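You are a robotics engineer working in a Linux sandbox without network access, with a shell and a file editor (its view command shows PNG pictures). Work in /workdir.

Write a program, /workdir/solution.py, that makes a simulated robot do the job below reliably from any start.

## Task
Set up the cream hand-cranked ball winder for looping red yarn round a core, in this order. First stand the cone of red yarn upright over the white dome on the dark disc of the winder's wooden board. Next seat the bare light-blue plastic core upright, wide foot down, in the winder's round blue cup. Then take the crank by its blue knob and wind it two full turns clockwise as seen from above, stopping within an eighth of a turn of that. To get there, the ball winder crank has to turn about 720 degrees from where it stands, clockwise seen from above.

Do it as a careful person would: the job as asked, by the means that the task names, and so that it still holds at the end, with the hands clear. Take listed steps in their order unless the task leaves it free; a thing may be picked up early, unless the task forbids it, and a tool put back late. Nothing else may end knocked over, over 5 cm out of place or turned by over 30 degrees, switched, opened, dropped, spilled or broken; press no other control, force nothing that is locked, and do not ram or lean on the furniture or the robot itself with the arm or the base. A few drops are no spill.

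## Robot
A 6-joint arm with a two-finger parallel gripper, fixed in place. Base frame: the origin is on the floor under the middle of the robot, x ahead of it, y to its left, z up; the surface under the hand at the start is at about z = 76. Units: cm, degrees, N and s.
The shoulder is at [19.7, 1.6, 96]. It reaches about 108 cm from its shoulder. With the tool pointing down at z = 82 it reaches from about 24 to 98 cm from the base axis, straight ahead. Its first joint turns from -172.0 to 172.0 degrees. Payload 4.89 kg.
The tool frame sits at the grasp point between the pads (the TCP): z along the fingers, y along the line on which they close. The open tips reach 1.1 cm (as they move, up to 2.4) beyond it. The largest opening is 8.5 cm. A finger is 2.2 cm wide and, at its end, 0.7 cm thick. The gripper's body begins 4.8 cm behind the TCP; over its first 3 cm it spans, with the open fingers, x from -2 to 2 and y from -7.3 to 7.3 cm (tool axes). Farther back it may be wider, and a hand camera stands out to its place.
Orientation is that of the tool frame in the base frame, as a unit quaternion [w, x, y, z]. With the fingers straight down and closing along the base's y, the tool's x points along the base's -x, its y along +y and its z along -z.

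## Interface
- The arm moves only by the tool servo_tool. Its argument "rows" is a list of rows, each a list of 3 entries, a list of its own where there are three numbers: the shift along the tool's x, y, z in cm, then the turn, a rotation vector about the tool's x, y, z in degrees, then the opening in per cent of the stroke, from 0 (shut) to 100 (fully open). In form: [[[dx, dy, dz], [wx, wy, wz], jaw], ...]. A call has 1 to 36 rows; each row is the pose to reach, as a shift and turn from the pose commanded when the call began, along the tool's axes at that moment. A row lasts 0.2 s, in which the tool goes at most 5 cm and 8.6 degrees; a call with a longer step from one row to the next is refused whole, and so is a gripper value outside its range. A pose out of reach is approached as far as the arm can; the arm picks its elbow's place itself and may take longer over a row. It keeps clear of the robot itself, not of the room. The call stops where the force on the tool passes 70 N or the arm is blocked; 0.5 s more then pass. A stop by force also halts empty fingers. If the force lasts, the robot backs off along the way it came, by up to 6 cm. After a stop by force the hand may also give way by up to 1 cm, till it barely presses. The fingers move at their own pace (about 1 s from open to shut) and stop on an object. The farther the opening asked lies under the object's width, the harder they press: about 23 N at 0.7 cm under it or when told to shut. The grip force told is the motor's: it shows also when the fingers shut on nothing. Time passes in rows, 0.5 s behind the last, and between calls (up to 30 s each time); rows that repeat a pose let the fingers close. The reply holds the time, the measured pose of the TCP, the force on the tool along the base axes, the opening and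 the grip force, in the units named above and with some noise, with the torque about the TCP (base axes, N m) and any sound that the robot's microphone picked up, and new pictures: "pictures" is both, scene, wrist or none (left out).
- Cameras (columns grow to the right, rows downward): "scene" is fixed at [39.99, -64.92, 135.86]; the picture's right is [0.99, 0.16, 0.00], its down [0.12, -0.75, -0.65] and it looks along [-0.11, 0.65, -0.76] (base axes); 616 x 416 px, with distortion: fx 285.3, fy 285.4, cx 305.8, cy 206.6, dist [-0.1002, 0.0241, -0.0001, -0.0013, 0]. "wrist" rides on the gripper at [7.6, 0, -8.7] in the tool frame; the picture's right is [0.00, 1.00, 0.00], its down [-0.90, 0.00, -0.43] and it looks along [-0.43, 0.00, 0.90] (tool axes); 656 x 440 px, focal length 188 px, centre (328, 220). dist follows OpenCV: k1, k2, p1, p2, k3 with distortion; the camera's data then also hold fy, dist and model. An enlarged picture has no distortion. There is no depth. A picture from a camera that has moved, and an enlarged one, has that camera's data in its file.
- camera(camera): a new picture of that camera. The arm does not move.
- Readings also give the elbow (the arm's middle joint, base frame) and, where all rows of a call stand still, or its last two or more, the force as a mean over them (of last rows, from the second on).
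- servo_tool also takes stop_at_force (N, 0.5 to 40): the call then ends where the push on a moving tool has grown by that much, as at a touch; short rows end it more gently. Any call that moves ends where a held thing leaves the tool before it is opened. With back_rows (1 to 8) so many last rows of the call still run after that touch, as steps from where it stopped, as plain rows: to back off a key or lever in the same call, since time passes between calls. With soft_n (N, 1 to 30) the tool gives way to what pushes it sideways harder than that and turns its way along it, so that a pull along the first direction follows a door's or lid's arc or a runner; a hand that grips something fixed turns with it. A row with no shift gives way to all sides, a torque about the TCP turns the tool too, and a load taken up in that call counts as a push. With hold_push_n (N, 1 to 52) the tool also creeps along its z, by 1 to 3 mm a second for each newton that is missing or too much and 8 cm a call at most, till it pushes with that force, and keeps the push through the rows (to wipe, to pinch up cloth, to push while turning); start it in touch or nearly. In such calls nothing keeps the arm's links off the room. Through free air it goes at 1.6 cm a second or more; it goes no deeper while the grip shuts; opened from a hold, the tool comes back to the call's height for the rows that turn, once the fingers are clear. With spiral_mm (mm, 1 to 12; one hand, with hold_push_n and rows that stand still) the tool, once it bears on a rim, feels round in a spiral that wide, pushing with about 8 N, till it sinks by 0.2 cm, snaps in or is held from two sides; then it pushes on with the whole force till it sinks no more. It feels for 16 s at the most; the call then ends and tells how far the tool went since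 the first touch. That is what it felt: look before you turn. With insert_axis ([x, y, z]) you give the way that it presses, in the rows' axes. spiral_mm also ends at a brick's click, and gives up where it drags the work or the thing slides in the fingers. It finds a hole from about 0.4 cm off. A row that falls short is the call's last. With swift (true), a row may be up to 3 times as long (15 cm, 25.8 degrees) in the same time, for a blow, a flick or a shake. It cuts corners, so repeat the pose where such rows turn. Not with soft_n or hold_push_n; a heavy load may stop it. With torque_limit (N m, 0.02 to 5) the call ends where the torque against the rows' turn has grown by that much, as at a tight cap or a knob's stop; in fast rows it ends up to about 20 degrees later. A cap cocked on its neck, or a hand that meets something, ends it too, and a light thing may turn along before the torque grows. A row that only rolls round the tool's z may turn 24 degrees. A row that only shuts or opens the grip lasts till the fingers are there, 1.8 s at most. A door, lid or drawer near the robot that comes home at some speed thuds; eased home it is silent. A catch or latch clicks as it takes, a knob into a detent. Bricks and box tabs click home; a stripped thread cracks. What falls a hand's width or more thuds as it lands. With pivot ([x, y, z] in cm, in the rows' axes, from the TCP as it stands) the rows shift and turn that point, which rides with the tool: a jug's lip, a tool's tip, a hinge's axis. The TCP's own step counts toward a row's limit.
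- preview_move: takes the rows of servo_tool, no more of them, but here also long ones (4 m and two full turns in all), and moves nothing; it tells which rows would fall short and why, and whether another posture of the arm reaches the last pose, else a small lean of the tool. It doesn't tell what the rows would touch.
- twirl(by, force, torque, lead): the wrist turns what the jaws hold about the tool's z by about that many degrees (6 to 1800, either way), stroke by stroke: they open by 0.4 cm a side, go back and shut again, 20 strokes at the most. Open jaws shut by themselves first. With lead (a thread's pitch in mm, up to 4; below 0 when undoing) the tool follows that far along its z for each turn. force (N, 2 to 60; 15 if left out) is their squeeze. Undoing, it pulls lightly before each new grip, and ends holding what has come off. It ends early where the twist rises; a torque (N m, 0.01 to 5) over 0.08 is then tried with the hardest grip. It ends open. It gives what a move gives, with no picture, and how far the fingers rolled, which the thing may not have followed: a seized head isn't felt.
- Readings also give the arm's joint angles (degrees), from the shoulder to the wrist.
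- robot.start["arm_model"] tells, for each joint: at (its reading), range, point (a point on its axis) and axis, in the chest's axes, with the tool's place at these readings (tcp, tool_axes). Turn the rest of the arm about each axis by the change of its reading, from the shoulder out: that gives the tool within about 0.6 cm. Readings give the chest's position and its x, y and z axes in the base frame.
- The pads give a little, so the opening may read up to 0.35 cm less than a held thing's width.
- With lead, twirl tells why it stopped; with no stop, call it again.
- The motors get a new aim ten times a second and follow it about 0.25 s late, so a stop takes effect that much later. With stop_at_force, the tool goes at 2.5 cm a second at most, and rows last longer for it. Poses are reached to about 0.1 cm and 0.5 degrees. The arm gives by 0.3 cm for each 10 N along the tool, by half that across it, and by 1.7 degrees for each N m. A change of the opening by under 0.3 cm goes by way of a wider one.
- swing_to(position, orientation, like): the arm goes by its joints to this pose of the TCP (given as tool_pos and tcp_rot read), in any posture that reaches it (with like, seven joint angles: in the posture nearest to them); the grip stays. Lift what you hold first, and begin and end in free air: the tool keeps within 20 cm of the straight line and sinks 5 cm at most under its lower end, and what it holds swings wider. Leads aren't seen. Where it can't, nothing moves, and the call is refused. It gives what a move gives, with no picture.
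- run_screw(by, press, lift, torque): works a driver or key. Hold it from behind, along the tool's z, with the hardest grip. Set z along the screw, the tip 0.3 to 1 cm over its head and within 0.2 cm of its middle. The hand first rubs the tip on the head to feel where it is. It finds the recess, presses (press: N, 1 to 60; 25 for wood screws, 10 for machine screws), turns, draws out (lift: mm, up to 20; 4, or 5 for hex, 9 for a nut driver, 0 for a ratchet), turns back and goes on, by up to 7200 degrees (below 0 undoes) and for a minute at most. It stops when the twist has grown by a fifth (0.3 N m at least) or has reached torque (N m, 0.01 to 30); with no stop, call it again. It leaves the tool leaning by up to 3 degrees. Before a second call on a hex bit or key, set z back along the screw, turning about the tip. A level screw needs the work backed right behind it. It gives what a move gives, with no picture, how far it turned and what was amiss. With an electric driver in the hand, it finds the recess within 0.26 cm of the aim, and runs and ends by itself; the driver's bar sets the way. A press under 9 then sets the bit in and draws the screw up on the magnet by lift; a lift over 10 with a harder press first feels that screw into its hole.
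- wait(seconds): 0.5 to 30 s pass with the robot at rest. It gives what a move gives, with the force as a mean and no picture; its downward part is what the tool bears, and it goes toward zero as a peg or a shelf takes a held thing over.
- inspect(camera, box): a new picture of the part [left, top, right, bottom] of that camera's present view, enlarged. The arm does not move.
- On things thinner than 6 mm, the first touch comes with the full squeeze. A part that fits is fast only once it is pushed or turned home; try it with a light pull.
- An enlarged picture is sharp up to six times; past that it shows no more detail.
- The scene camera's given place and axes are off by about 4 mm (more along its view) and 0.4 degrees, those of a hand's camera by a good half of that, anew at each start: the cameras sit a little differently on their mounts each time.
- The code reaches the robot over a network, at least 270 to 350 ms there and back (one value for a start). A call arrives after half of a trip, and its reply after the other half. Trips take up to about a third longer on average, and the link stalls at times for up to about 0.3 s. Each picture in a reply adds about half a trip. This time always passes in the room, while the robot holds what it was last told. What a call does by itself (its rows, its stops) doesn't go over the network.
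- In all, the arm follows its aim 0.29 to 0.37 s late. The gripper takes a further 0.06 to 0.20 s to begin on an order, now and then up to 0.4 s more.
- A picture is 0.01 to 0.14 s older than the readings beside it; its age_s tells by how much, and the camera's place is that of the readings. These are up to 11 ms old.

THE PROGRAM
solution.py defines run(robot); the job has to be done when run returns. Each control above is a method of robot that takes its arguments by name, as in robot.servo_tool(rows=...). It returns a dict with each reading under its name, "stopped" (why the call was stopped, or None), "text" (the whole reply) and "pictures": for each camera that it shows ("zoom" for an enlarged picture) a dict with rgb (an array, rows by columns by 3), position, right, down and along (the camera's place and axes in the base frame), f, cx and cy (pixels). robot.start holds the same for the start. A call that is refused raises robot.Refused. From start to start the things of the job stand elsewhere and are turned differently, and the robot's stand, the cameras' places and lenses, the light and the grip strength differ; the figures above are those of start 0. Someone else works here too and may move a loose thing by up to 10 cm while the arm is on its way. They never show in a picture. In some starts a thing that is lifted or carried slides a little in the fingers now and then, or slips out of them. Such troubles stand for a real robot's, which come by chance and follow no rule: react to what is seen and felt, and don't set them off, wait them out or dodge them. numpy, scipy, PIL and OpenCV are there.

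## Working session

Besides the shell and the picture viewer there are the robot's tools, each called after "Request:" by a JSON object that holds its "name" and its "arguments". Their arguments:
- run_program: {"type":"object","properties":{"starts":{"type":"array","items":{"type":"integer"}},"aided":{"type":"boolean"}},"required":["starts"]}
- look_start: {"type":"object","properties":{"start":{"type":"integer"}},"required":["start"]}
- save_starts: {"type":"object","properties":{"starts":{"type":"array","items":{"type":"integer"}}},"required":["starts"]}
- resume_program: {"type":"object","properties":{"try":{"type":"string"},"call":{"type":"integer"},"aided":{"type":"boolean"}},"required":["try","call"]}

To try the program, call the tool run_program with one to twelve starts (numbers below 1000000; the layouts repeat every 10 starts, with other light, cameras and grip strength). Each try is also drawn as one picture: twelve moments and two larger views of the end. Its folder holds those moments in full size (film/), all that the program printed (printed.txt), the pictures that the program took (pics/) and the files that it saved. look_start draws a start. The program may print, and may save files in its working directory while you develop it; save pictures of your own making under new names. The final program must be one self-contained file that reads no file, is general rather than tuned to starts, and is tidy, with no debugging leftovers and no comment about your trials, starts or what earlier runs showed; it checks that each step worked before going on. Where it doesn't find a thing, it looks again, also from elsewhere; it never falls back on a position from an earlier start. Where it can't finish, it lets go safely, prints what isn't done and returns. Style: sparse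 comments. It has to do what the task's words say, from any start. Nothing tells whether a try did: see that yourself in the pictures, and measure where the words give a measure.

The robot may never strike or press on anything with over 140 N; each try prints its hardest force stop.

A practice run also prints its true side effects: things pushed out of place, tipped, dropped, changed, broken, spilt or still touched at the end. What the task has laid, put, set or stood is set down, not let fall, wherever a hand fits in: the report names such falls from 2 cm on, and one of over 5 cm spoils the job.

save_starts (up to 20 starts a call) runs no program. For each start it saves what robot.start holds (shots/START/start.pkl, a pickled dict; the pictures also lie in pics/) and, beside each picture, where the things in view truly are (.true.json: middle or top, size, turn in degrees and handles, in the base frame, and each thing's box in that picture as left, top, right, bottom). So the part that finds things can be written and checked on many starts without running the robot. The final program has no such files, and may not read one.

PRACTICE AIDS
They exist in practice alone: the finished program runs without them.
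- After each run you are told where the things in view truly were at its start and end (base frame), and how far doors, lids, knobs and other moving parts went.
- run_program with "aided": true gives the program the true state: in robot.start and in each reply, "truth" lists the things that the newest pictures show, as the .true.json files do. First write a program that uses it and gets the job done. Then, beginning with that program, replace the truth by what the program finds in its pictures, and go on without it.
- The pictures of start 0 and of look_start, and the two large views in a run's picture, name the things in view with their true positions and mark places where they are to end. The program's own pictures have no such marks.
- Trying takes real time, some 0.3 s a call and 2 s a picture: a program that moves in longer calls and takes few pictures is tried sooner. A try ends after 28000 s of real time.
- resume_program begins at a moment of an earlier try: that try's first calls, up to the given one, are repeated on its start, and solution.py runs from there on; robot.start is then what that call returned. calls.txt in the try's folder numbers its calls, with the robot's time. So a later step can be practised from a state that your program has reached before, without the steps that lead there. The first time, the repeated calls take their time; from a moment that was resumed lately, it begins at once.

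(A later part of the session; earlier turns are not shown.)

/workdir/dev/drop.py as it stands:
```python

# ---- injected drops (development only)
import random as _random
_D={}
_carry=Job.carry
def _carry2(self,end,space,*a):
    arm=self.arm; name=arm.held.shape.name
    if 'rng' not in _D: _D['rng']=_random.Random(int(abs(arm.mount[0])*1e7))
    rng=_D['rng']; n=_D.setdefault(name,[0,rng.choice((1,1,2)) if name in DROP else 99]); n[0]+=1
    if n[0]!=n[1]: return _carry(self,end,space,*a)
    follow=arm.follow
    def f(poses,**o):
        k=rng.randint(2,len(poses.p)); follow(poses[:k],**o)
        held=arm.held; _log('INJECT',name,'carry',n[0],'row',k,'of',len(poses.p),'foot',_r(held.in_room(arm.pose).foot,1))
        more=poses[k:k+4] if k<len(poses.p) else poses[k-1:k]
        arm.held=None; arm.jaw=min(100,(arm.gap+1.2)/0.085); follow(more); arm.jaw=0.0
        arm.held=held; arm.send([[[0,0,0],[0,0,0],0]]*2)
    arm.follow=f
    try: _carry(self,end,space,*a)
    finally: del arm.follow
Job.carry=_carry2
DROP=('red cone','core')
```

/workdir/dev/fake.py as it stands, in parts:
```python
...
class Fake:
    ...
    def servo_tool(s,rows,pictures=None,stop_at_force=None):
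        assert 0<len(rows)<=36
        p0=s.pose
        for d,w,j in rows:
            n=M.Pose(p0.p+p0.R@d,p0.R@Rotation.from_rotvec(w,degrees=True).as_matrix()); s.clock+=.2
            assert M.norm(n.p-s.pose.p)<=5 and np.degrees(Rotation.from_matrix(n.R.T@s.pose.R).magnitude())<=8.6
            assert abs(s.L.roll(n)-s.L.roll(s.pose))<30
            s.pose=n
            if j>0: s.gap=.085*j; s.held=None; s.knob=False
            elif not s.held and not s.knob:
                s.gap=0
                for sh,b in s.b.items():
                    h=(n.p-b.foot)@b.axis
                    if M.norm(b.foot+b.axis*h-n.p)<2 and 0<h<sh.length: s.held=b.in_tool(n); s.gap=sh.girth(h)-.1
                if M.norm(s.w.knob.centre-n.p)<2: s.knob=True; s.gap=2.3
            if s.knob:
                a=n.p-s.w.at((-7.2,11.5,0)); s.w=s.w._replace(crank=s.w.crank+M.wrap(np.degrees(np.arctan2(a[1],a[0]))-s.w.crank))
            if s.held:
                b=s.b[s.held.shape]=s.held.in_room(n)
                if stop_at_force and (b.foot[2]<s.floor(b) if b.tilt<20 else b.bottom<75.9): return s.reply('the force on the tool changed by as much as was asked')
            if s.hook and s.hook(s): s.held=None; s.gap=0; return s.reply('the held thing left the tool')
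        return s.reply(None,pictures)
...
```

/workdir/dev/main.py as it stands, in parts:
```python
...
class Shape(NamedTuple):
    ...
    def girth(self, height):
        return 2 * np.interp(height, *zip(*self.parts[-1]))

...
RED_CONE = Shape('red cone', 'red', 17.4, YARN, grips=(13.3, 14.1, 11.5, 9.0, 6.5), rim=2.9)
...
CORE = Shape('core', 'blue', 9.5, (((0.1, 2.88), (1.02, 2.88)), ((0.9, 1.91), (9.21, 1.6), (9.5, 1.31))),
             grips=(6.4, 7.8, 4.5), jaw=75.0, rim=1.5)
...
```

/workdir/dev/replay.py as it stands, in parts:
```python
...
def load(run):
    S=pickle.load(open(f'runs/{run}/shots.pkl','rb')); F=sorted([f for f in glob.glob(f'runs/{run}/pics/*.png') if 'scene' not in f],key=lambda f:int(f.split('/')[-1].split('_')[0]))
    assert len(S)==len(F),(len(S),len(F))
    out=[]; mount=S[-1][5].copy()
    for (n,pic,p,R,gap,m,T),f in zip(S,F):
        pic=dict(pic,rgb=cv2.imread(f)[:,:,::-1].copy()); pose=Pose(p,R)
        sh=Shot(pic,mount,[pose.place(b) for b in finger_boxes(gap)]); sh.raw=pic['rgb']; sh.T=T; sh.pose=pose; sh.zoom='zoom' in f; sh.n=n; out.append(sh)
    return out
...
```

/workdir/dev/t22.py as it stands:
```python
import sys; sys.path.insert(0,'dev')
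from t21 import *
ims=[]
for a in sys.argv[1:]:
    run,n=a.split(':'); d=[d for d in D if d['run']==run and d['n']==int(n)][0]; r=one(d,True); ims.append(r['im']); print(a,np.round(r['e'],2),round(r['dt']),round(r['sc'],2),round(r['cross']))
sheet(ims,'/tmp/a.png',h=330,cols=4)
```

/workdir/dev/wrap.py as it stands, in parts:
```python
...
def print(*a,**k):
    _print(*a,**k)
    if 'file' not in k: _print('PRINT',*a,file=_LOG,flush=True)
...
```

Request:
{"name": "run_program", "arguments": {"starts": [27,25,26,28,31,34,40,41,42,43], "aided": true}}

```text
start 27: the program ran to its end; ended at 667 s after 240 calls; force stops 0; side effects: none; picture: runs/018_start27/film.png
truly, at the start (base frame, cm): small yarn cone middle [39.2, -33.0, 84.7], turned -58.0 degrees; ball winder cone seat top [69.6, -25.8, 77.8], turned 135.0 degrees; ball winder core middle [93.3, -30.5, 80.7], turned 93.0 degrees; ball winder chuck top [59.5, -18.5, 81.4], turned 135.0 degrees; ball winder crank middle [65.1, -2.8, 82.3], turned to 0.0 degrees (shut 0.0, open 360.0); spool winder guide arm middle [58.0, -55.9, 89.0], turned to 0.0 degrees (shut 0.0, open 75.0); small yarn cone middle [58.7, -40.3, 84.7], turned 135.0 degrees; spool winder cord middle [32.1, -59.7, 76.6]; desk lamp plug middle [20.5, -64.1, 82.8], turned 135.0 degrees; spool winder plug middle [13.7, -57.3, 82.8], turned 135.0 degrees; desk lamp cord middle [29.0, -67.2, 76.7]; spool winder chuck middle [63.6, -65.1, 83.5], turned to -0.0 degrees (shut 0.0, open 360.0); spool winder run key middle [68.6, -54.4, 82.4], slid to -0.0 (shut 0.0, open 0.2); desk lamp middle [53.0, -85.5, 98.8], turned 45.0 degrees; ball winder guide arm middle [49.5, -12.7, 86.8], turned to 0.0 degrees (shut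 0.0, open 75.0); desk lamp switch middle [51.2, -77.1, 78.2], slid to -0.0 (shut 0.0, open 0.2)
truly, at the end (base frame, cm): small yarn cone middle [69.6, -25.8, 86.5], turned -138.0 degrees; ball winder cone seat top [69.6, -25.8, 77.8], turned 135.0 degrees; ball winder core middle [59.5, -18.7, 86.1], turned 49.0 degrees; ball winder chuck top [59.5, -18.5, 81.4], turned 135.0 degrees; ball winder crank middle [65.1, -2.8, 82.3], turned to 720.2 degrees (shut 0.0, open 360.0); ball winder guide arm middle [49.5, -12.7, 86.8], turned to 0.0 degrees (shut 0.0, open 75.0); ball winder chuck middle [59.5, -18.5, 81.1], turned to 2880.8 degrees (shut 0.0, open 360.0); small yarn cone middle [58.7, -40.3, 84.7], turned 135.0 degrees
truly, parts that move: ball winder crank turns from 0 (shut) to 360 (open) degrees: 0 at the start, -0.1 to 720.2 on the way, 720.2 at the end; spool winder guide arm turns from 0 (shut) to 75 (open) degrees: 0 at the start, 0 to 0 on the way, 0 at the end; spool winder chuck turns from 0 (shut) to 360 (open) degrees: -0 at the start, -0 to -0 on the way, 0 at the end; spool winder run key slides from 0 (shut) to 2 (open) mm: -0 at the start, -0 to -0 on the way, -0 at the end; ball winder guide arm turns from 0 (shut) to 75 (open) degrees: 0 at the start, 0 to 0 on the way, 0 at the end; desk lamp switch slides from 0 (shut) to 2 (open) mm: -0 at the start, -0 to -0 on the way, -0 at the end; ball winder chuck turns from 0 (shut) to 360 (open) degrees: 0 at the start, -0.2 to 2880.8 on the way, 2880.8 at the end; counter zero key slides from 0 (shut) to 2 (open) mm: -0 at the start, -0 to -0 on the way, -0 at the end
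Trying again: the red cone is not gripped properly.
Trying again: the red cone is not gripped properly.
Trying again: the red cone slipped out.
Trying again: the red cone needs another grip.
Trying again: the core slipped out.
Done: the crank has turned 720 degrees.

start 25: the program ran to its end; ended at 473 s after 171 calls; force stops 0; side effects: none; picture: runs/018_start25/film.png
truly, at the start (base frame, cm): small yarn cone middle [40.3, -36.5, 84.7], turned 16.0 degrees; ball winder cone seat top [66.1, -29.3, 77.8], turned 135.0 degrees; ball winder core middle [87.5, -40.3, 80.7], turned 32.0 degrees; ball winder chuck top [56.0, -22.1, 81.4], turned 135.0 degrees; ball winder crank middle [61.5, -6.4, 82.3], turned to 0.0 degrees (shut 0.0, open 360.0); ball winder guide arm middle [45.9, -16.3, 86.8], turned to 0.0 degrees (shut 0.0, open 75.0); ball winder chuck middle [56.0, -22.1, 81.1], turned to 0.0 degrees (shut 0.0, open 360.0); small yarn cone middle [55.9, -44.5, 84.7], turned 135.0 degrees; spool winder guide arm middle [54.4, -59.4, 89.0], turned to 0.0 degrees (shut 0.0, open 75.0); spool winder run key middle [65.1, -58.0, 82.4], slid to -0.0 (shut 0.0, open 0.2)
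truly, at the end (base frame, cm): small yarn cone middle [66.3, -29.3, 86.5], turned 47.0 degrees; ball winder cone seat top [66.1, -29.3, 77.8], turned 135.0 degrees; ball winder core middle [55.9, -22.1, 86.1], turned 66.0 degrees; ball winder chuck top [56.0, -22.1, 81.4], turned 135.0 degrees; ball winder crank middle [61.5, -6.3, 82.3], turned to 719.1 degrees (shut 0.0, open 360.0); ball winder guide arm middle [45.9, -16.3, 86.8], turned to 0.0 degrees (shut 0.0, open 75.0); ball winder chuck middle [56.0, -22.1, 81.1], turned to 2876.6 degrees (shut 0.0, open 360.0); small yarn cone middle [55.9, -44.5, 84.7], turned 135.0 degrees; spool winder guide arm middle [54.4, -59.4, 89.0], turned to 0.0 degrees (shut 0.0, open 75.0)
truly, parts that move: ball winder crank turns from 0 (shut) to 360 (open) degrees: 0 at the start, -2 to 719.2 on the way, 719.1 at the end; ball winder guide arm turns from 0 (shut) to 75 (open) degrees: 0 at the start, 0 to 0 on the way, 0 at the end; ball winder chuck turns from 0 (shut) to 360 (open) degrees: 0 at the start, -8.2 to 2876.7 on the way, 2876.6 at the end; spool winder guide arm turns from 0 (shut) to 75 (open) degrees: 0 at the start, 0 to 0 on the way, 0 at the end; spool winder run key slides from 0 (shut) to 2 (open) mm: -0 at the start, -0 to -0 on the way, -0 at the end; counter zero key slides from 0 (shut) to 2 (open) mm: -0 at the start, -0 to -0 on the way, -0 at the end; spool winder chuck turns from 0 (shut) to 360 (open) degrees: -0 at the start, -0 to -0 on the way, -0 at the end
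Trying again: the red cone hangs by its tip.
While putting down: the red cone slipped out.
Trying again: the core slipped out.
Done: the crank has turned 719 degrees.

start 26: the program ran to its end; ended at 477 s after 164 calls; force stops 0; side effects: none; picture: runs/018_start26/film.png
truly, at the start (base frame, cm): small yarn cone middle [40.2, -30.9, 84.7], turned 57.0 degrees; ball winder cone seat top [69.6, -25.8, 77.8], turned 135.0 degrees; ball winder core middle [90.0, -14.9, 80.7], turned -67.0 degrees; ball winder chuck top [59.5, -18.5, 81.4], turned 135.0 degrees; ball winder crank middle [65.1, -2.8, 82.3], turned to 0.0 degrees (shut 0.0, open 360.0); spool winder plug middle [13.7, -57.3, 82.8], turned 135.0 degrees; desk lamp plug middle [20.5, -64.1, 82.8], turned 135.0 degrees; small yarn cone middle [52.9, -34.5, 84.7], turned 135.0 degrees; spool winder cord middle [32.1, -59.7, 76.6]; ball winder guide arm middle [49.5, -12.7, 86.8], turned to 0.0 degrees (shut 0.0, open 75.0); spool winder guide arm middle [58.0, -55.9, 89.0], turned to 0.0 degrees (shut 0.0, open 75.0)
truly, at the end (base frame, cm): small yarn cone middle [69.9, -25.7, 86.5], turned 109.0 degrees; ball winder core middle [59.5, -18.5, 86.1], turned -19.0 degrees; ball winder chuck top [59.5, -18.5, 81.4], turned 135.0 degrees; ball winder crank middle [65.0, -2.8, 82.3], turned to 719.3 degrees (shut 0.0, open 360.0); ball winder guide arm middle [49.5, -12.7, 86.8], turned to 0.0 degrees (shut 0.0, open 75.0); ball winder chuck middle [59.5, -18.5, 81.1], turned to 2877.3 degrees (shut 0.0, open 360.0); small yarn cone middle [52.9, -34.5, 84.7], turned 135.0 degrees; spool winder guide arm middle [58.0, -55.9, 89.0], turned to 0.0 degrees (shut 0.0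, open 75.0)
truly, parts that move: ball winder crank turns from 0 (shut) to 360 (open) degrees: 0 at the start, -2.7 to 719.3 on the way, 719.3 at the end; ball winder guide arm turns from 0 (shut) to 75 (open) degrees: 0 at the start, 0 to 0 on the way, 0 at the end; spool winder guide arm turns from 0 (shut) to 75 (open) degrees: 0 at the start, 0 to 0 on the way, 0 at the end; ball winder chuck turns from 0 (shut) to 360 (open) degrees: 0 at the start, -10.7 to 2877.3 on the way, 2877.3 at the end; spool winder run key slides from 0 (shut) to 2 (open) mm: -0 at the start, -0 to -0 on the way, -0 at the end; spool winder chuck turns from 0 (shut) to 360 (open) degrees: -0 at the start, -0 to -0 on the way, -0 at the end; counter zero key slides from 0 (shut) to 2 (open) mm: -0 at the start, -0 to -0 on the way, -0 at the end; desk lamp switch slides from 0 (shut) to 2 (open) mm: -0 at the start, -0 to -0 on the way, -0 at the end
Trying again: the red cone slipped out.
Trying again: the core slipped out.
Done: the crank has turned 720 degrees.

start 28: the program crashed; ended at 131 s after 49 calls; force stops 0; side effects: feed cone is still touched; picture: runs/018_start28/film.png
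truly, at the start (base frame, cm): small yarn cone middle [45.5, -34.7, 84.7], turned -133.0 degrees; ball winder cone seat top [69.6, -25.8, 77.8], turned 135.0 degrees; ball winder core middle [94.0, -43.0, 80.7], turned -100.0 degrees; ball winder chuck top [59.5, -18.5, 81.4], turned 135.0 degrees; ball winder crank middle [65.1, -2.8, 82.3], turned to 0.0 degrees (shut 0.0, open 360.0); small yarn cone middle [57.3, -38.9, 84.7], turned 135.0 degrees; spool winder guide arm middle [58.0, -55.9, 89.0], turned to 0.0 degrees (shut 0.0, open 75.0); ball winder guide arm middle [49.5, -12.7, 86.8], turned to 0.0 degrees (shut 0.0, open 75.0); ball winder chuck middle [59.5, -18.5, 81.1], turned to 0.0 degrees (shut 0.0, open 360.0); spool winder chuck middle [63.6, -65.1, 83.5], turned to -0.0 degrees (shut 0.0, open 360.0); counter zero key middle [73.2, -59.0, 82.4], slid to -0.0 (shut 0.0, open 0.2)
truly, at the end (base frame, cm): small yarn cone middle [59.8, -29.0, 88.6], turned -106.0 degrees; ball winder cone seat top [69.6, -25.8, 77.8], turned 135.0 degrees; ball winder core middle [94.0, -43.0, 80.7], turned -100.0 degrees; ball winder chuck top [59.5, -18.5, 81.4], turned 135.0 degrees; ball winder crank middle [65.1, -2.8, 82.3], turned to 0.0 degrees (shut 0.0, open 360.0); small yarn cone middle [57.3, -38.9, 84.7], turned 135.0 degrees; ball winder chuck middle [59.5, -18.5, 81.1], turned to 0.0 degrees (shut 0.0, open 360.0); ball winder guide arm middle [49.5, -12.7, 86.8], turned to 0.0 degrees (shut 0.0, open 75.0); spool winder guide arm middle [58.0, -55.9, 89.0], turned to 0.0 degrees (shut 0.0, open 75.0); spool winder run key middle [68.6, -54.4, 82.4], slid to -0.0 (shut 0.0, open 0.2); counter zero key middle [73.2, -59.0, 82.4], slid to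 -0.0 (shut 0.0, open 0.2); spool winder chuck middle [63.6, -65.1, 83.5], turned to -0.0 degrees (shut 0.0, open 360.0); full spool middle [86.3, -53.7, 81.1], turned 135.0 degrees; spool winder middle [68.6, -64.3, 80.8], turned 135.0 degrees
truly, parts that move: ball winder crank turns from 0 (shut) to 360 (open) degrees: 0 at the start, 0 to 0 on the way, 0 at the end; spool winder guide arm turns from 0 (shut) to 75 (open) degrees: 0 at the start, 0 to 0 on the way, 0 at the end; ball winder guide arm turns from 0 (shut) to 75 (open) degrees: 0 at the start, 0 to 0 on the way, 0 at the end; ball winder chuck turns from 0 (shut) to 360 (open) degrees: 0 at the start, 0 to 0 on the way, 0 at the end; spool winder chuck turns from 0 (shut) to 360 (open) degrees: -0 at the start, -0 to -0 on the way, -0 at the end; counter zero key slides from 0 (shut) to 2 (open) mm: -0 at the start, -0 to -0 on the way, -0 at the end; spool winder run key slides from 0 (shut) to 2 (open) mm: -0 at the start, -0 to -0 on the way, -0 at the end
Trying again: the red cone slid in the fingers.
Traceback (most recent call last):
  File "solution.py", line 1414, in run
    try: _run(_Robot(robot))
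         ~~~~^^^^^^^^^^^^^^^
  File "solution.py", line 1335, in run
    job.set_up()
    ~~~~~~~~~~^^
  File "solution.py", line 1301, in set_up
    self.stand(RED_CONE)
    ~~~~~~~~~~^^^^^^^^^^
  File "solution.py", line 1179, in stand
    self.place()
    ~~~~~~~~~~^^
  File "solution.py", line 1149, in place
    self.approach(self.choose_setting(space).shifted(above), space)
    ~~~~~~~~~~~~~^^^^^^^^^^^^^^^^^^^^^^^^^^^^^^^^^^^^^^^^^^^^^^^^^^
  File "solution.py", line 1117, in approach
    self.carry(beside[np.unravel_index(cost.argmin(), cost.shape)], space)
    ~~~~~~~~~~^^^^^^^^^^^^^^^^^^^^^^^^^^^^^^^^^^^^^^^^^^^^^^^^^^^^^^^^^^^^
  File "solution.py", line 1435, in _carry2
    try: _carry(self,end,space,*a)
         ~~~~~~^^^^^^^^^^^^^^^^^^^
  File "solution.py", line 1109, in carry
    self.arm.glide(*self.low_route(end, space), step=1.5)
    ~~~~~~~~~~~~~~^^^^^^^^^^^^^^^^^^^^^^^^^^^^^^^^^^^^^^^
  File "solution.py", line 773, in glide
    return self.follow(Pose(np.vstack([leg.p for leg in legs]), np.vstack([leg.R for leg in legs])), **options)
           ~~~~~~~~~~~^^^^^^^^^^^^^^^^^^^^^^^^^^^^^^^^^^^^^^^^^^^^^^^^^^^^^^^^^^^^^^^^^^^^^^^^^^^^^^^^^^^^^^^^^
  File "solution.py", line 1429, in f
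    k=rng.randint(2,len(poses.p)); follow(poses[:k],**o)
ValueError: empty range in randrange(2, 2)

start 31: the program ran to its end; ended at 813 s after 247 calls; force stops 0; side effects: core on the floor; picture: runs/018_start31/film.png
truly, at the start (base frame, cm): small yarn cone middle [36.1, -77.2, 84.7], turned 2.0 degrees; ball winder cone seat top [57.5, -49.0, 77.8], turned 180.0 degrees; ball winder core middle [83.9, -24.4, 80.7], turned 117.0 degrees; ball winder chuck top [45.2, -51.0, 81.4], turned 180.0 degrees; ball winder crank middle [38.0, -36.0, 82.3], turned to 0.0 degrees (shut 0.0, open 360.0); ball winder chuck middle [45.2, -51.0, 81.1], turned to 0.0 degrees (shut 0.0, open 360.0); ball winder guide arm middle [34.0, -54.0, 86.8], turned to 0.0 degrees (shut 0.0, open 75.0)
truly, at the end (base frame, cm): small yarn cone middle [57.4, -48.8, 86.5], turned -42.0 degrees; ball winder cone seat top [57.5, -49.0, 77.8], turned 180.0 degrees; ball winder core middle [24.5, -64.5, 2.2], turned 105.0 degrees; ball winder chuck top [45.2, -51.0, 81.4], turned 180.0 degrees; ball winder crank middle [38.0, -36.0, 82.3], turned to 0.1 degrees (shut 0.0, open 360.0); ball winder chuck middle [45.2, -51.0, 81.1], turned to 0.4 degrees (shut 0.0, open 360.0); ball winder guide arm middle [34.0, -54.0, 86.8], turned to 0.0 degrees (shut 0.0, open 75.0)
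truly, parts that move: ball winder crank turns from 0 (shut) to 360 (open) degrees: 0 at the start, 0 to 0.1 on the way, 0.1 at the end; ball winder chuck turns from 0 (shut) to 360 (open) degrees: 0 at the start, 0 to 0.4 on the way, 0.4 at the end; ball winder guide arm turns from 0 (shut) to 75 (open) degrees: 0 at the start, 0 to 0 on the way, 0 at the end; spool winder run key slides from 0 (shut) to 2 (open) mm: -0 at the start, -0 to -0 on the way, -0 at the end; spool winder guide arm turns from 0 (shut) to 75 (open) degrees: 0 at the start, 0 to 0 on the way, 0 at the end; counter zero key slides from 0 (shut) to 2 (open) mm: -0 at the start, -0 to -0 on the way, -0 at the end; spool winder chuck turns from 0 (shut) to 360 (open) degrees: -0 at the start, -0 to -0 on the way, -0 at the end; desk lamp switch slides from 0 (shut) to 2 (open) mm: -0 at the start, -0 to -0 on the way, -0 at the end
Trying again: the red cone slipped out.
Trying again: the red cone needs another grip.
Trying again: the core slipped out.
Trying again: the core is not gripped properly.
Trying again: the core is not where it was.
Stopped: the core was not found. Not done: seat the core in the cup; wind the crank two turns.

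start 34: the program ran to its end; ended at 561 s after 195 calls; force stops 0; side effects: none; picture: runs/018_start34/film.png
truly, at the start (base frame, cm): small yarn cone middle [45.0, -44.3, 84.7], turned -133.0 degrees; ball winder cone seat top [66.1, -29.3, 77.8], turned 135.0 degrees; ball winder core middle [73.5, -47.4, 80.7], turned 114.0 degrees; ball winder chuck top [56.0, -22.1, 81.4], turned 135.0 degrees; ball winder crank middle [61.5, -6.4, 82.3], turned to 0.0 degrees (shut 0.0, open 360.0); ball winder guide arm middle [45.9, -16.3, 86.8], turned to 0.0 degrees (shut 0.0, open 75.0); ball winder chuck middle [56.0, -22.1, 81.1], turned to 0.0 degrees (shut 0.0, open 360.0); small yarn cone middle [57.3, -46.0, 84.7], turned 135.0 degrees; spool winder guide arm middle [54.4, -59.4, 89.0], turned to 0.0 degrees (shut 0.0, open 75.0)
truly, at the end (base frame, cm): small yarn cone middle [66.0, -29.3, 86.5], turned -94.0 degrees; ball winder core middle [55.9, -22.0, 86.1], turned -142.0 degrees; ball winder chuck top [56.0, -22.1, 81.4], turned 135.0 degrees; ball winder crank middle [61.5, -6.3, 82.3], turned to 719.4 degrees (shut 0.0, open 360.0); ball winder guide arm middle [45.9, -16.3, 86.8], turned to 0.0 degrees (shut 0.0, open 75.0); ball winder chuck middle [56.0, -22.1, 81.1], turned to 2877.5 degrees (shut 0.0, open 360.0); small yarn cone middle [57.3, -46.0, 84.7], turned 135.0 degrees
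truly, parts that move: ball winder crank turns from 0 (shut) to 360 (open) degrees: 0 at the start, -1.9 to 719.4 on the way, 719.4 at the end; ball winder guide arm turns from 0 (shut) to 75 (open) degrees: 0 at the start, 0 to 0 on the way, 0 at the end; ball winder chuck turns from 0 (shut) to 360 (open) degrees: 0 at the start, -7.5 to 2877.5 on the way, 2877.5 at the end; spool winder guide arm turns from 0 (shut) to 75 (open) degrees: 0 at the start, 0 to 0 on the way, 0 at the end; spool winder run key slides from 0 (shut) to 2 (open) mm: -0 at the start, -0 to -0 on the way, -0 at the end; counter zero key slides from 0 (shut) to 2 (open) mm: -0 at the start, -0 to -0 on the way, -0 at the end; spool winder chuck turns from 0 (shut) to 360 (open) degrees: -0 at the start, -0 to -0 on the way, -0 at the end
Trying again: the red cone hangs by its tip.
Trying again: the core slipped out.
Trying again: the core needs another grip.
While putting down: the core slipped out.
Done: the crank has turned 720 degrees.

start 40: the program ran to its end; ended at 540 s after 190 calls; force stops 0; side effects: none; picture: runs/018_start40/film.png
truly, at the start (base frame, cm): small yarn cone middle [38.2, -30.7, 84.7], turned -135.0 degrees; ball winder cone seat top [66.1, -29.3, 77.8], turned 135.0 degrees; ball winder core middle [88.9, -27.5, 80.7], turned 82.0 degrees; ball winder chuck top [56.0, -22.1, 81.4], turned 135.0 degrees; ball winder crank middle [61.5, -6.4, 82.3], turned to 0.0 degrees (shut 0.0, open 360.0); ball winder guide arm middle [45.9, -16.3, 86.8], turned to 0.0 degrees (shut 0.0, open 75.0); small yarn cone middle [47.9, -36.6, 84.7], turned 135.0 degrees; ball winder chuck middle [56.0, -22.1, 81.1], turned to 0.0 degrees (shut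 0.0, open 360.0); spool winder guide arm middle [54.4, -59.4, 89.0], turned to 0.0 degrees (shut 0.0, open 75.0)
truly, at the end (base frame, cm): small yarn cone middle [66.2, -29.3, 86.5], turned -105.0 degrees; ball winder core middle [56.0, -22.1, 86.1], turned -58.0 degrees; ball winder chuck top [56.0, -22.1, 81.4], turned 135.0 degrees; ball winder crank middle [61.5, -6.3, 82.3], turned to 719.9 degrees (shut 0.0, open 360.0); ball winder guide arm middle [45.9, -16.3, 86.8], turned to 0.0 degrees (shut 0.0, open 75.0); ball winder chuck middle [56.0, -22.1, 81.1], turned to 2879.5 degrees (shut 0.0, open 360.0); small yarn cone middle [47.9, -36.6, 84.7], turned 135.0 degrees; spool winder guide arm middle [54.4, -59.4, 89.0], turned to 0.0 degrees (shut 0.0, open 75.0)
truly, parts that move: ball winder crank turns from 0 (shut) to 360 (open) degrees: 0 at the start, 0 to 719.9 on the way, 719.9 at the end; ball winder guide arm turns from 0 (shut) to 75 (open) degrees: 0 at the start, 0 to 0 on the way, 0 at the end; ball winder chuck turns from 0 (shut) to 360 (open) degrees: 0 at the start, 0 to 2879.5 on the way, 2879.5 at the end; spool winder guide arm turns from 0 (shut) to 75 (open) degrees: 0 at the start, 0 to 0 on the way, 0 at the end; spool winder run key slides from 0 (shut) to 2 (open) mm: -0 at the start, -0 to -0 on the way, -0 at the end; counter zero key slides from 0 (shut) to 2 (open) mm: -0 at the start, -0 to -0 on the way, -0 at the end; spool winder chuck turns from 0 (shut) to 360 (open) degrees: -0 at the start, -0 to -0 on the way, -0 at the end
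Trying again: the red cone hangs by its tip.
Trying again: the core slipped out.
Done: the crank has turned 720 degrees.

start 41: the program ran to its end; ended at 940 s after 321 calls; force stops 0; side effects: none; picture: runs/018_start41/film.png
truly, at the start (base frame, cm): small yarn cone middle [36.1, -77.2, 84.7], turned 2.0 degrees; ball winder cone seat top [57.5, -49.0, 77.8], turned -180.0 degrees; ball winder core middle [83.9, -24.4, 80.7], turned 117.0 degrees; ball winder chuck top [45.2, -51.0, 81.4], turned -180.0 degrees; ball winder crank middle [38.0, -36.0, 82.3], turned to 0.0 degrees (shut 0.0, open 360.0); ball winder guide arm middle [34.0, -54.0, 86.8], turned to 0.0 degrees (shut 0.0, open 75.0); ball winder chuck middle [45.2, -51.0, 81.1], turned to 0.0 degrees (shut 0.0, open 360.0); small yarn cone middle [55.0, -60.7, 84.8], turned 180.0 degrees
truly, at the end (base frame, cm): small yarn cone middle [57.5, -49.0, 86.5], turned -36.0 degrees; ball winder cone seat top [57.5, -49.0, 77.8], turned -180.0 degrees; ball winder core middle [45.3, -51.0, 86.1], turned 106.0 degrees; ball winder chuck top [45.2, -51.0, 81.4], turned -180.0 degrees; ball winder crank middle [38.1, -36.0, 82.3], turned to 721.9 degrees (shut 0.0, open 360.0); ball winder guide arm middle [34.0, -54.0, 86.8], turned to 0.0 degrees (shut 0.0, open 75.0); ball winder chuck middle [45.2, -51.0, 81.1], turned to 2887.8 degrees (shut 0.0, open 360.0); small yarn cone middle [57.3, -60.4, 84.8], turned 170.0 degrees
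truly, parts that move: ball winder crank turns from 0 (shut) to 360 (open) degrees: 0 at the start, -8.6 to 721.9 on the way, 721.9 at the end; ball winder guide arm turns from 0 (shut) to 75 (open) degrees: 0 at the start, 0 to 0 on the way, 0 at the end; ball winder chuck turns from 0 (shut) to 360 (open) degrees: 0 at the start, -34.3 to 2887.8 on the way, 2887.8 at the end; spool winder guide arm turns from 0 (shut) to 75 (open) degrees: 0 at the start, 0 to 0 on the way, 0 at the end; spool winder run key slides from 0 (shut) to 2 (open) mm: -0 at the start, -0 to -0 on the way, -0 at the end; counter zero key slides from 0 (shut) to 2 (open) mm: -0 at the start, -0 to -0 on the way, -0 at the end; spool winder chuck turns from 0 (shut) to 360 (open) degrees: -0 at the start, -0 to -0 on the way, -0 at the end; desk lamp switch slides from 0 (shut) to 2 (open) mm: -0 at the start, -0 to -0 on the way, -0 at the end
Trying again: the red cone slipped out.
Trying again: the red cone needs another grip.
Trying again: the core slipped out.
Trying again: the core is not gripped properly.
Trying again: the core slipped out.
Trying again: the core slipped out.
Trying again: the core needs another grip.
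Done: the crank has turned 721 degrees.

start 42: the program ran to its end; ended at 660 s after 224 calls; force stops 0; side effects: none; picture: runs/018_start42/film.png
truly, at the start (base frame, cm): small yarn cone middle [37.3, -25.3, 84.7], turned -176.0 degrees; ball winder cone seat top [66.1, -22.3, 77.8], turned 135.0 degrees; ball winder core middle [84.3, -24.0, 80.7], turned 128.0 degrees; ball winder chuck top [56.0, -15.0, 81.4], turned 135.0 degrees; ball winder crank middle [61.5, 0.7, 82.3], turned to 0.0 degrees (shut 0.0, open 360.0)
truly, at the end (base frame, cm): small yarn cone middle [65.9, -22.1, 86.5], turned -147.0 degrees; ball winder core middle [56.1, -14.9, 86.1], turned -119.0 degrees; ball winder chuck top [56.0, -15.0, 81.4], turned 135.0 degrees; ball winder crank middle [61.5, 0.7, 82.3], turned to 719.9 degrees (shut 0.0, open 360.0); ball winder guide arm middle [45.9, -9.2, 86.8], turned to 0.0 degrees (shut 0.0, open 75.0); ball winder chuck middle [56.0, -15.0, 81.1], turned to 2879.8 degrees (shut 0.0, open 360.0); small yarn cone middle [48.1, -30.6, 84.7], turned 138.0 degrees; spool winder guide arm middle [54.4, -52.3, 89.0], turned to 0.0 degrees (shut 0.0, open 75.0)
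truly, parts that move: ball winder crank turns from 0 (shut) to 360 (open) degrees: 0 at the start, -0.4 to 719.9 on the way, 719.9 at the end; ball winder guide arm turns from 0 (shut) to 75 (open) degrees: 0 at the start, 0 to 0 on the way, 0 at the end; ball winder chuck turns from 0 (shut) to 360 (open) degrees: 0 at the start, -1.5 to 2879.8 on the way, 2879.8 at the end; spool winder guide arm turns from 0 (shut) to 75 (open) degrees: 0 at the start, 0 to 0 on the way, 0 at the end; spool winder run key slides from 0 (shut) to 2 (open) mm: -0 at the start, -0 to -0 on the way, -0 at the end; counter zero key slides from 0 (shut) to 2 (open) mm: -0 at the start, -0 to -0 on the way, -0 at the end; spool winder chuck turns from 0 (shut) to 360 (open) degrees: -0 at the start, -0 to -0 on the way, -0 at the end; desk lamp switch slides from 0 (shut) to 2 (open) mm: -0 at the start, -0 to -0 on the way, -0 at the end
Trying again: the red cone is not gripped properly.
Trying again: the red cone hangs by its tip.
Trying again: the core slipped out.
Trying again: the core needs another grip.
Done: the crank has turned 720 degrees.

start 43: the program ran to its end; ended at 456 s after 164 calls; force stops 0; side effects: none; picture: runs/018_start43/film.png
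truly, at the start (base frame, cm): small yarn cone middle [38.5, -32.2, 84.7], turned -35.0 degrees; ball winder cone seat top [66.1, -29.3, 77.8], turned 135.0 degrees; ball winder core middle [82.2, -28.4, 80.7], turned -149.0 degrees; ball winder chuck top [56.0, -22.1, 81.4], turned 135.0 degrees; ball winder crank middle [61.5, -6.4, 82.3], turned to 0.0 degrees (shut 0.0, open 360.0); ball winder guide arm middle [45.9, -16.3, 86.8], turned to 0.0 degrees (shut 0.0, open 75.0); ball winder chuck middle [56.0, -22.1, 81.1], turned to 0.0 degrees (shut 0.0, open 360.0); small yarn cone middle [57.3, -46.0, 84.7], turned 135.0 degrees
truly, at the end (base frame, cm): small yarn cone middle [65.9, -29.4, 86.5], turned 6.0 degrees; ball winder core middle [56.1, -22.1, 86.1], turned -132.0 degrees; ball winder chuck top [56.0, -22.1, 81.4], turned 135.0 degrees; ball winder crank middle [61.5, -6.3, 82.3], turned to 718.7 degrees (shut 0.0, open 360.0); ball winder guide arm middle [45.9, -16.3, 86.8], turned to 0.0 degrees (shut 0.0, open 75.0); ball winder chuck middle [56.0, -22.1, 81.1], turned to 2874.9 degrees (shut 0.0, open 360.0); small yarn cone middle [57.3, -46.0, 84.7], turned 135.0 degrees; spool winder guide arm middle [54.4, -59.4, 89.0], turned to 0.0 degrees (shut 0.0, open 75.0)
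truly, parts that move: ball winder crank turns from 0 (shut) to 360 (open) degrees: 0 at the start, -1.4 to 718.7 on the way, 718.7 at the end; ball winder guide arm turns from 0 (shut) to 75 (open) degrees: 0 at the start, 0 to 0 on the way, 0 at the end; ball winder chuck turns from 0 (shut) to 360 (open) degrees: 0 at the start, -5.8 to 2874.9 on the way, 2874.9 at the end; spool winder guide arm turns from 0 (shut) to 75 (open) degrees: 0 at the start, 0 to 0 on the way, 0 at the end; spool winder run key slides from 0 (shut) to 2 (open) mm: -0 at the start, -0 to -0 on the way, -0 at the end; counter zero key slides from 0 (shut) to 2 (open) mm: -0 at the start, -0 to -0 on the way, -0 at the end; spool winder chuck turns from 0 (shut) to 360 (open) degrees: -0 at the start, -0 to -0 on the way, -0 at the end
Trying again: the core slipped out.
Done: the crank has turned 719 degrees.
```

```bash
cd /workdir; sed -i 's/k=rng.randint(2,len(poses.p))/k=rng.randint(min(2,len(poses.p)),len(poses.p))/' dev/drop.py; f(){ grep -E 'INJECT|^load|PRINT|release|parked|picked|^hold|^recheck|^   call' runs/018_start$1/log.txt | sed -E 's/\[0\.[0-9, .]+\] (gap|cpu)/\1/; s/stopped in row [0-9]+: |; the commanded[^[]*| cpu [0-9.]+//g; s/the force on the tool changed by as much as was asked/TOUCH/' | cut -c1-170; }; echo == 27; f 27 | head -24; echo == 42; f 42 | head -14; echo == 31; f 31 | tail -22
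```

```text
== 27
hold [39.2, -33.0, 89.3] az=105 lean=0
recheck call 20 red cone c=[39.2, -33.2, 84.7] tilt=0.0 ERR=[-0.02, -0.22, 0.0] truetilt=0
recheck call 25 red cone c=[39.2, -33.1, 84.7] tilt=0.0 ERR=[-0.03, -0.09, 0.0] truetilt=0
PRINT Trying again: the red cone is not gripped properly.
hold [39.2, -33.1, 89.3] az=-30 lean=0
recheck call 35 red cone c=[39.0, -33.0, 84.7] tilt=0.0 ERR=[-0.2, 0.0, 0.0] truetilt=0
recheck call 40 red cone c=[39.1, -33.1, 84.7] tilt=0.0 ERR=[-0.06, -0.12, 0.0] truetilt=0
PRINT Trying again: the red cone is not gripped properly.
hold [39.2, -33.1, 89.3] az=90 lean=0
recheck call 50 red cone c=[39.1, -33.2, 84.7] tilt=0.0 ERR=[-0.09, -0.2, 0.0] truetilt=0
recheck call 55 red cone c=[39.1, -33.1, 84.7] tilt=0.0 ERR=[-0.12, -0.05, 0.0] truetilt=0
picked call 56 gap 7.04 33.5 held [0.28, -0.0, 13.38] [-0.003, 0.0, -1.0]
load call 59 [0.23, -0.14, 13.37] [0.006, 0.003, -1.0] red cone c=[39.1, -33.0, 87.1] tilt=0.5 ERR=[-0.09, 0.0, -0.01] truetilt=0 gap 7.01
load call 62 [0.25, -0.09, 13.36] [0.012, -0.002, -1.0] red cone c=[57.8, -28.0, 90.2] tilt=0.4 ERR=[-0.13, -0.08, 0.08] truetilt=1 gap 7.01
INJECT red cone carry 2 row 7 of 12 foot [64.5, -26.7, 83.4]
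PRINT Trying again: the red cone slipped out.
hold [77.6, -40.1, 79.4] az=12 lean=1
recheck call 83 red cone c=[73.1, -41.0, 79.7] tilt=93.2 ERR=[-0.04, 0.06, 0.19] truetilt=94
picked call 88 gap 6.49 34.9 held [-13.4, -0.0, -0.57] [0.999, 0.0, 0.034]
load call 91 [-13.13, -0.15, -0.78] [0.996, 0.012, 0.083] red cone c=[73.4, -41.0, 81.9] tilt=95.9 ERR=[0.15, 0.04, -0.07] truetilt=94 gap 6.49
PRINT Trying again: the red cone needs another grip.
   call 93 t 261.3 TOUCH[] [78.7, -35.83, 79.26] [-0.6, 0.4, -1.3] gap 6.53
release call 93 foot [72.09, -47.18, 80.01] F [-0.6, 0.4, -1.3] t 261.3
parked red cone c=[76.5, -39.7, 79.3] tilt=94.7 ERR=[0.46, 0.41, -0.2] truetilt=94
== 42
hold [37.4, -25.3, 89.3] az=150 lean=0
recheck call 20 red cone c=[37.5, -25.4, 84.7] tilt=0.0 ERR=[0.17, -0.06, 0.01] truetilt=0
recheck call 25 red cone c=[37.5, -25.3, 84.7] tilt=0.0 ERR=[0.16, -0.03, 0.01] truetilt=0
PRINT Trying again: the red cone is not gripped properly.
hold [37.4, -25.2, 89.3] az=-75 lean=0
recheck call 36 red cone c=[37.4, -25.2, 84.7] tilt=0.0 ERR=[0.06, 0.03, 0.01] truetilt=0
recheck call 40 red cone c=[37.4, -25.3, 84.7] tilt=0.0 ERR=[0.08, -0.07, 0.01] truetilt=0
picked call 41 gap 7.2 26.6 held [0.24, -0.0, 13.3] [-0.001, -0.0, -1.0]
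load call 44 [0.13, -0.01, 13.27] [0.021, -0.002, -1.0] red cone c=[37.4, -25.4, 87.2] tilt=1.3 ERR=[0.1, -0.16, 0.01] truetilt=0 gap 7.13
INJECT red cone carry 1 row 19 of 38 foot [45.6, -42.0, 78.5]
load call 49 [-2.04, 3.83, 14.68] [0.106, -0.275, -0.955] red cone c=[48.5, -42.5, 85.4] tilt=16.5 ERR=[0.11, 0.1, 0.13] truetilt=16 gap 6.95
PRINT Trying again: the red cone hangs by its tip.
   call 51 t 148.2 TOUCH[] [49.23, -42.95, 92.0] [1.0, 0.8, 0.2] gap 6.58
release call 51 foot [49.53, -42.61, 76.7] F [1.0, 0.8, 0.2] t 148.2
== 31
recheck call 70 red cone c=[69.4, -24.3, 79.7] tilt=93.6 ERR=[-0.05, -0.02, 0.16] truetilt=94
picked call 75 gap 6.44 26.1 held [9.81, 0.0, 10.18] [-0.702, 0.0, -0.712]
load call 78 [9.8, -0.09, 10.63] [-0.685, 0.002, -0.729] red cone c=[69.2, -25.2, 81.9] tilt=92.0 ERR=[-0.03, 0.24, 0.11] truetilt=94 gap 6.44
load call 81 [9.67, -0.09, 10.81] [-0.672, 0.002, -0.74] red cone c=[63.3, -38.8, 87.2] tilt=0.6 ERR=[-0.03, 0.01, -0.26] truetilt=2 gap 6.44
   call 86 t 263.1 TOUCH[] [57.5, -48.99, 92.16] [0.5, -0.5, 0.3] gap 6.44
release call 86 foot [57.33, -49.1, 77.66] F [0.5, -0.5, 0.3] t 263.1
hold [84.0, -24.5, 82.4] az=-45 lean=0
recheck call 98 core c=[83.8, -24.4, 80.7] tilt=0.0 ERR=[-0.09, -0.03, 0.04] truetilt=0
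recheck call 103 core c=[83.8, -24.5, 80.7] tilt=0.0 ERR=[-0.11, -0.07, 0.04] truetilt=0
picked call 104 gap 3.55 26.8 held [0.08, 0.0, 6.46] [0.0, -0.0, -1.0]
load call 107 [0.2, 0.09, 6.31] [0.015, -0.003, -1.0] core c=[84.0, -24.6, 83.3] tilt=0.8 ERR=[-0.0, -0.12, 0.13] truetilt=0 gap 3.55
load call 111 [0.02, 0.02, 6.31] [0.247, 0.026, -0.969] core c=[46.2, -41.4, 88.1] tilt=14.0 ERR=[-0.88, -0.66, -0.01] truetilt=1 gap 3.55
INJECT core carry 2 row 31 of 36 foot [45.5, -49.5, 85.3]
   call 114 t 341.0 None ['heard: thud, thud'] [43.98, -51.67, 91.01] [-0.6, -0.9, 0.3] gap 0.0
PRINT Trying again: the core slipped out.
hold [84.8, -57.7, 84.6] az=-174 lean=37
recheck call 159 core c=[86.6, -57.5, 82.1] tilt=37.2 ERR=[62.12, 7.01, 79.95] truetilt=98
PRINT Trying again: the core is not gripped properly.
hold [85.7, -55.2, 84.7] az=-17 lean=23
recheck call 203 None
PRINT Trying again: the core is not where it was.
PRINT Stopped: the core was not found. Not done: seat the core in the cup; wind the crank two turns.
```

```bash
cd /workdir; python dev/t20.py; python - <<'E'
import pickle,re,glob,numpy as np
D=pickle.load(open('/tmp/loads.pkl','rb'))
bad={('012_start37',51),('012_start37',54),('016_start17',51),('016_start17',73),('016_start17',76),('017_start34',42),('017_start34',45)}
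D=[d for k,d in enumerate(D) if d['run']!='015_start17' and (d['run'],d['n']) not in bad]
pickle.dump(D,open('/tmp/loads.pkl','wb')); print(len(D))
import sys; sys.path.insert(0,'dev')
from main import *
G={'c':[],'r':[]}
for f in glob.glob('runs/01*/log.txt'):
    for line in open(f):
        if line.startswith('picked'):
            a,b=[np.array(eval(x)) for x in re.findall(r'\[[^]]*\]',line)]; g=float(line.split()[4]); sh=CORE if g<4.5 else RED_CONE
            G['c' if g<4.5 else 'r'].append(g-sh.girth(-a@b))
for k in G: print(k,len(G[k]),np.round(np.percentile(G[k],[0,5,25,50,75,95,100]),2))
E
export OMP_NUM_THREADS=1; python dev/t21.py | grep -E '^(red|core)|018_'; python dev/t22.py 018_start31:107 018_start31:111; grep -E '^(look_at|locate)' runs/018_start31/log.txt | tail -32 | head -12 | cut -c1-170
```

```text
010_start0 skip AssertionError()
436
399
c 100 [-0.02  0.02  0.1   0.12  0.14  0.17  0.19]
r 121 [-0.4  -0.26 -0.17  0.01  0.24  0.45  0.48]
red cone 216 median [ 0.04 -0.   -0.08  0.29  0.03  0.52  0.98] p50abs [0.08 0.06 0.17 0.75 0.33 0.52 0.98] p90 [0.25 0.12 0.32 1.77 4.68 0.72 0.99]
core 183 median [ 0.06 -0.02 -0.06  0.34 -0.09  0.65  0.99] p50abs [0.1  0.06 0.09 0.78 0.33 0.65 0.99] p90 [0.2  0.13 0.2  2.84 1.92 0.99 0.99]
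351 018_start31 111 core [1.09 0.16 0.02] dt 13 sc 0.96 cross 2 grip 6.1 
378 018_start41 194 core [1.1  0.07 0.12] dt 17 sc 0.96 cross 1 grip 6.1 
018_start31:107 [ 0.08  0.09 -0.13] 1 0.98 0
018_start31:111 [1.09 0.16 0.02] 13 0.96 2
locate core [78, 79, 80] None False [0.69, 0.69, 0.67, 0.65] [0.72] cpu 0.7
look_at [87.0, -56.0, 82.0] from [81.0, -51.0, 103.0] az=140 lean=30 shot 81 call 214 cpu 0.3
locate core [78, 79, 80, 81] None False [0.67, 0.66, 0.63, 0.51] [0.69, 0.69, 0.67, 0.65] cpu 1.1
look_at [87.0, -56.0, 82.0] from [78.0, -56.0, 104.0] az=180 lean=30 shot 82 call 216 cpu 0.2
locate core [78, 79, 80, 81, 82] None False [0.66, 0.66, 0.5, 0.5] [0.67, 0.66, 0.63, 0.51] cpu 1.2
look_at [87.0, -56.0, 82.0] from [79.0, -53.0, 104.0] az=160 lean=30 shot 83 call 218 cpu 0.2
locate core [79, 80, 81, 82, 83] core c=[88.0, -57.2, 81.0] tilt=34.8 ERR=[63.48, 7.28, 78.83] truetilt=98 False [0.77] [0.77, 0.68, 0.59, 0.56] cpu 1.4
look_at [88.0, -57.0, 81.0] from [84.0, -50.0, 102.0] az=120 lean=30 shot 84 call 220 cpu 0.2
locate core [80, 81, 82, 83, 84] core c=[88.3, -56.8, 80.8] tilt=34.1 ERR=[63.84, 7.74, 78.56] truetilt=98 False [0.76] [0.76, 0.54, 0.5, 0.42] cpu 1.2
look_at [88.0, -57.0, 81.0] from [80.0, -54.0, 102.0] az=160 lean=30 shot 85 call 222 cpu 0.3
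locate core [81, 82, 83, 84, 85] None False [0.64, 0.6, 0.52, 0.45] [0.76] cpu 1.1
look_at [73.0, -51.0, 80.0] from [67.0, -49.0, 102.0] az=-20 lean=10 shot 86 call 224 cpu 0.3
```

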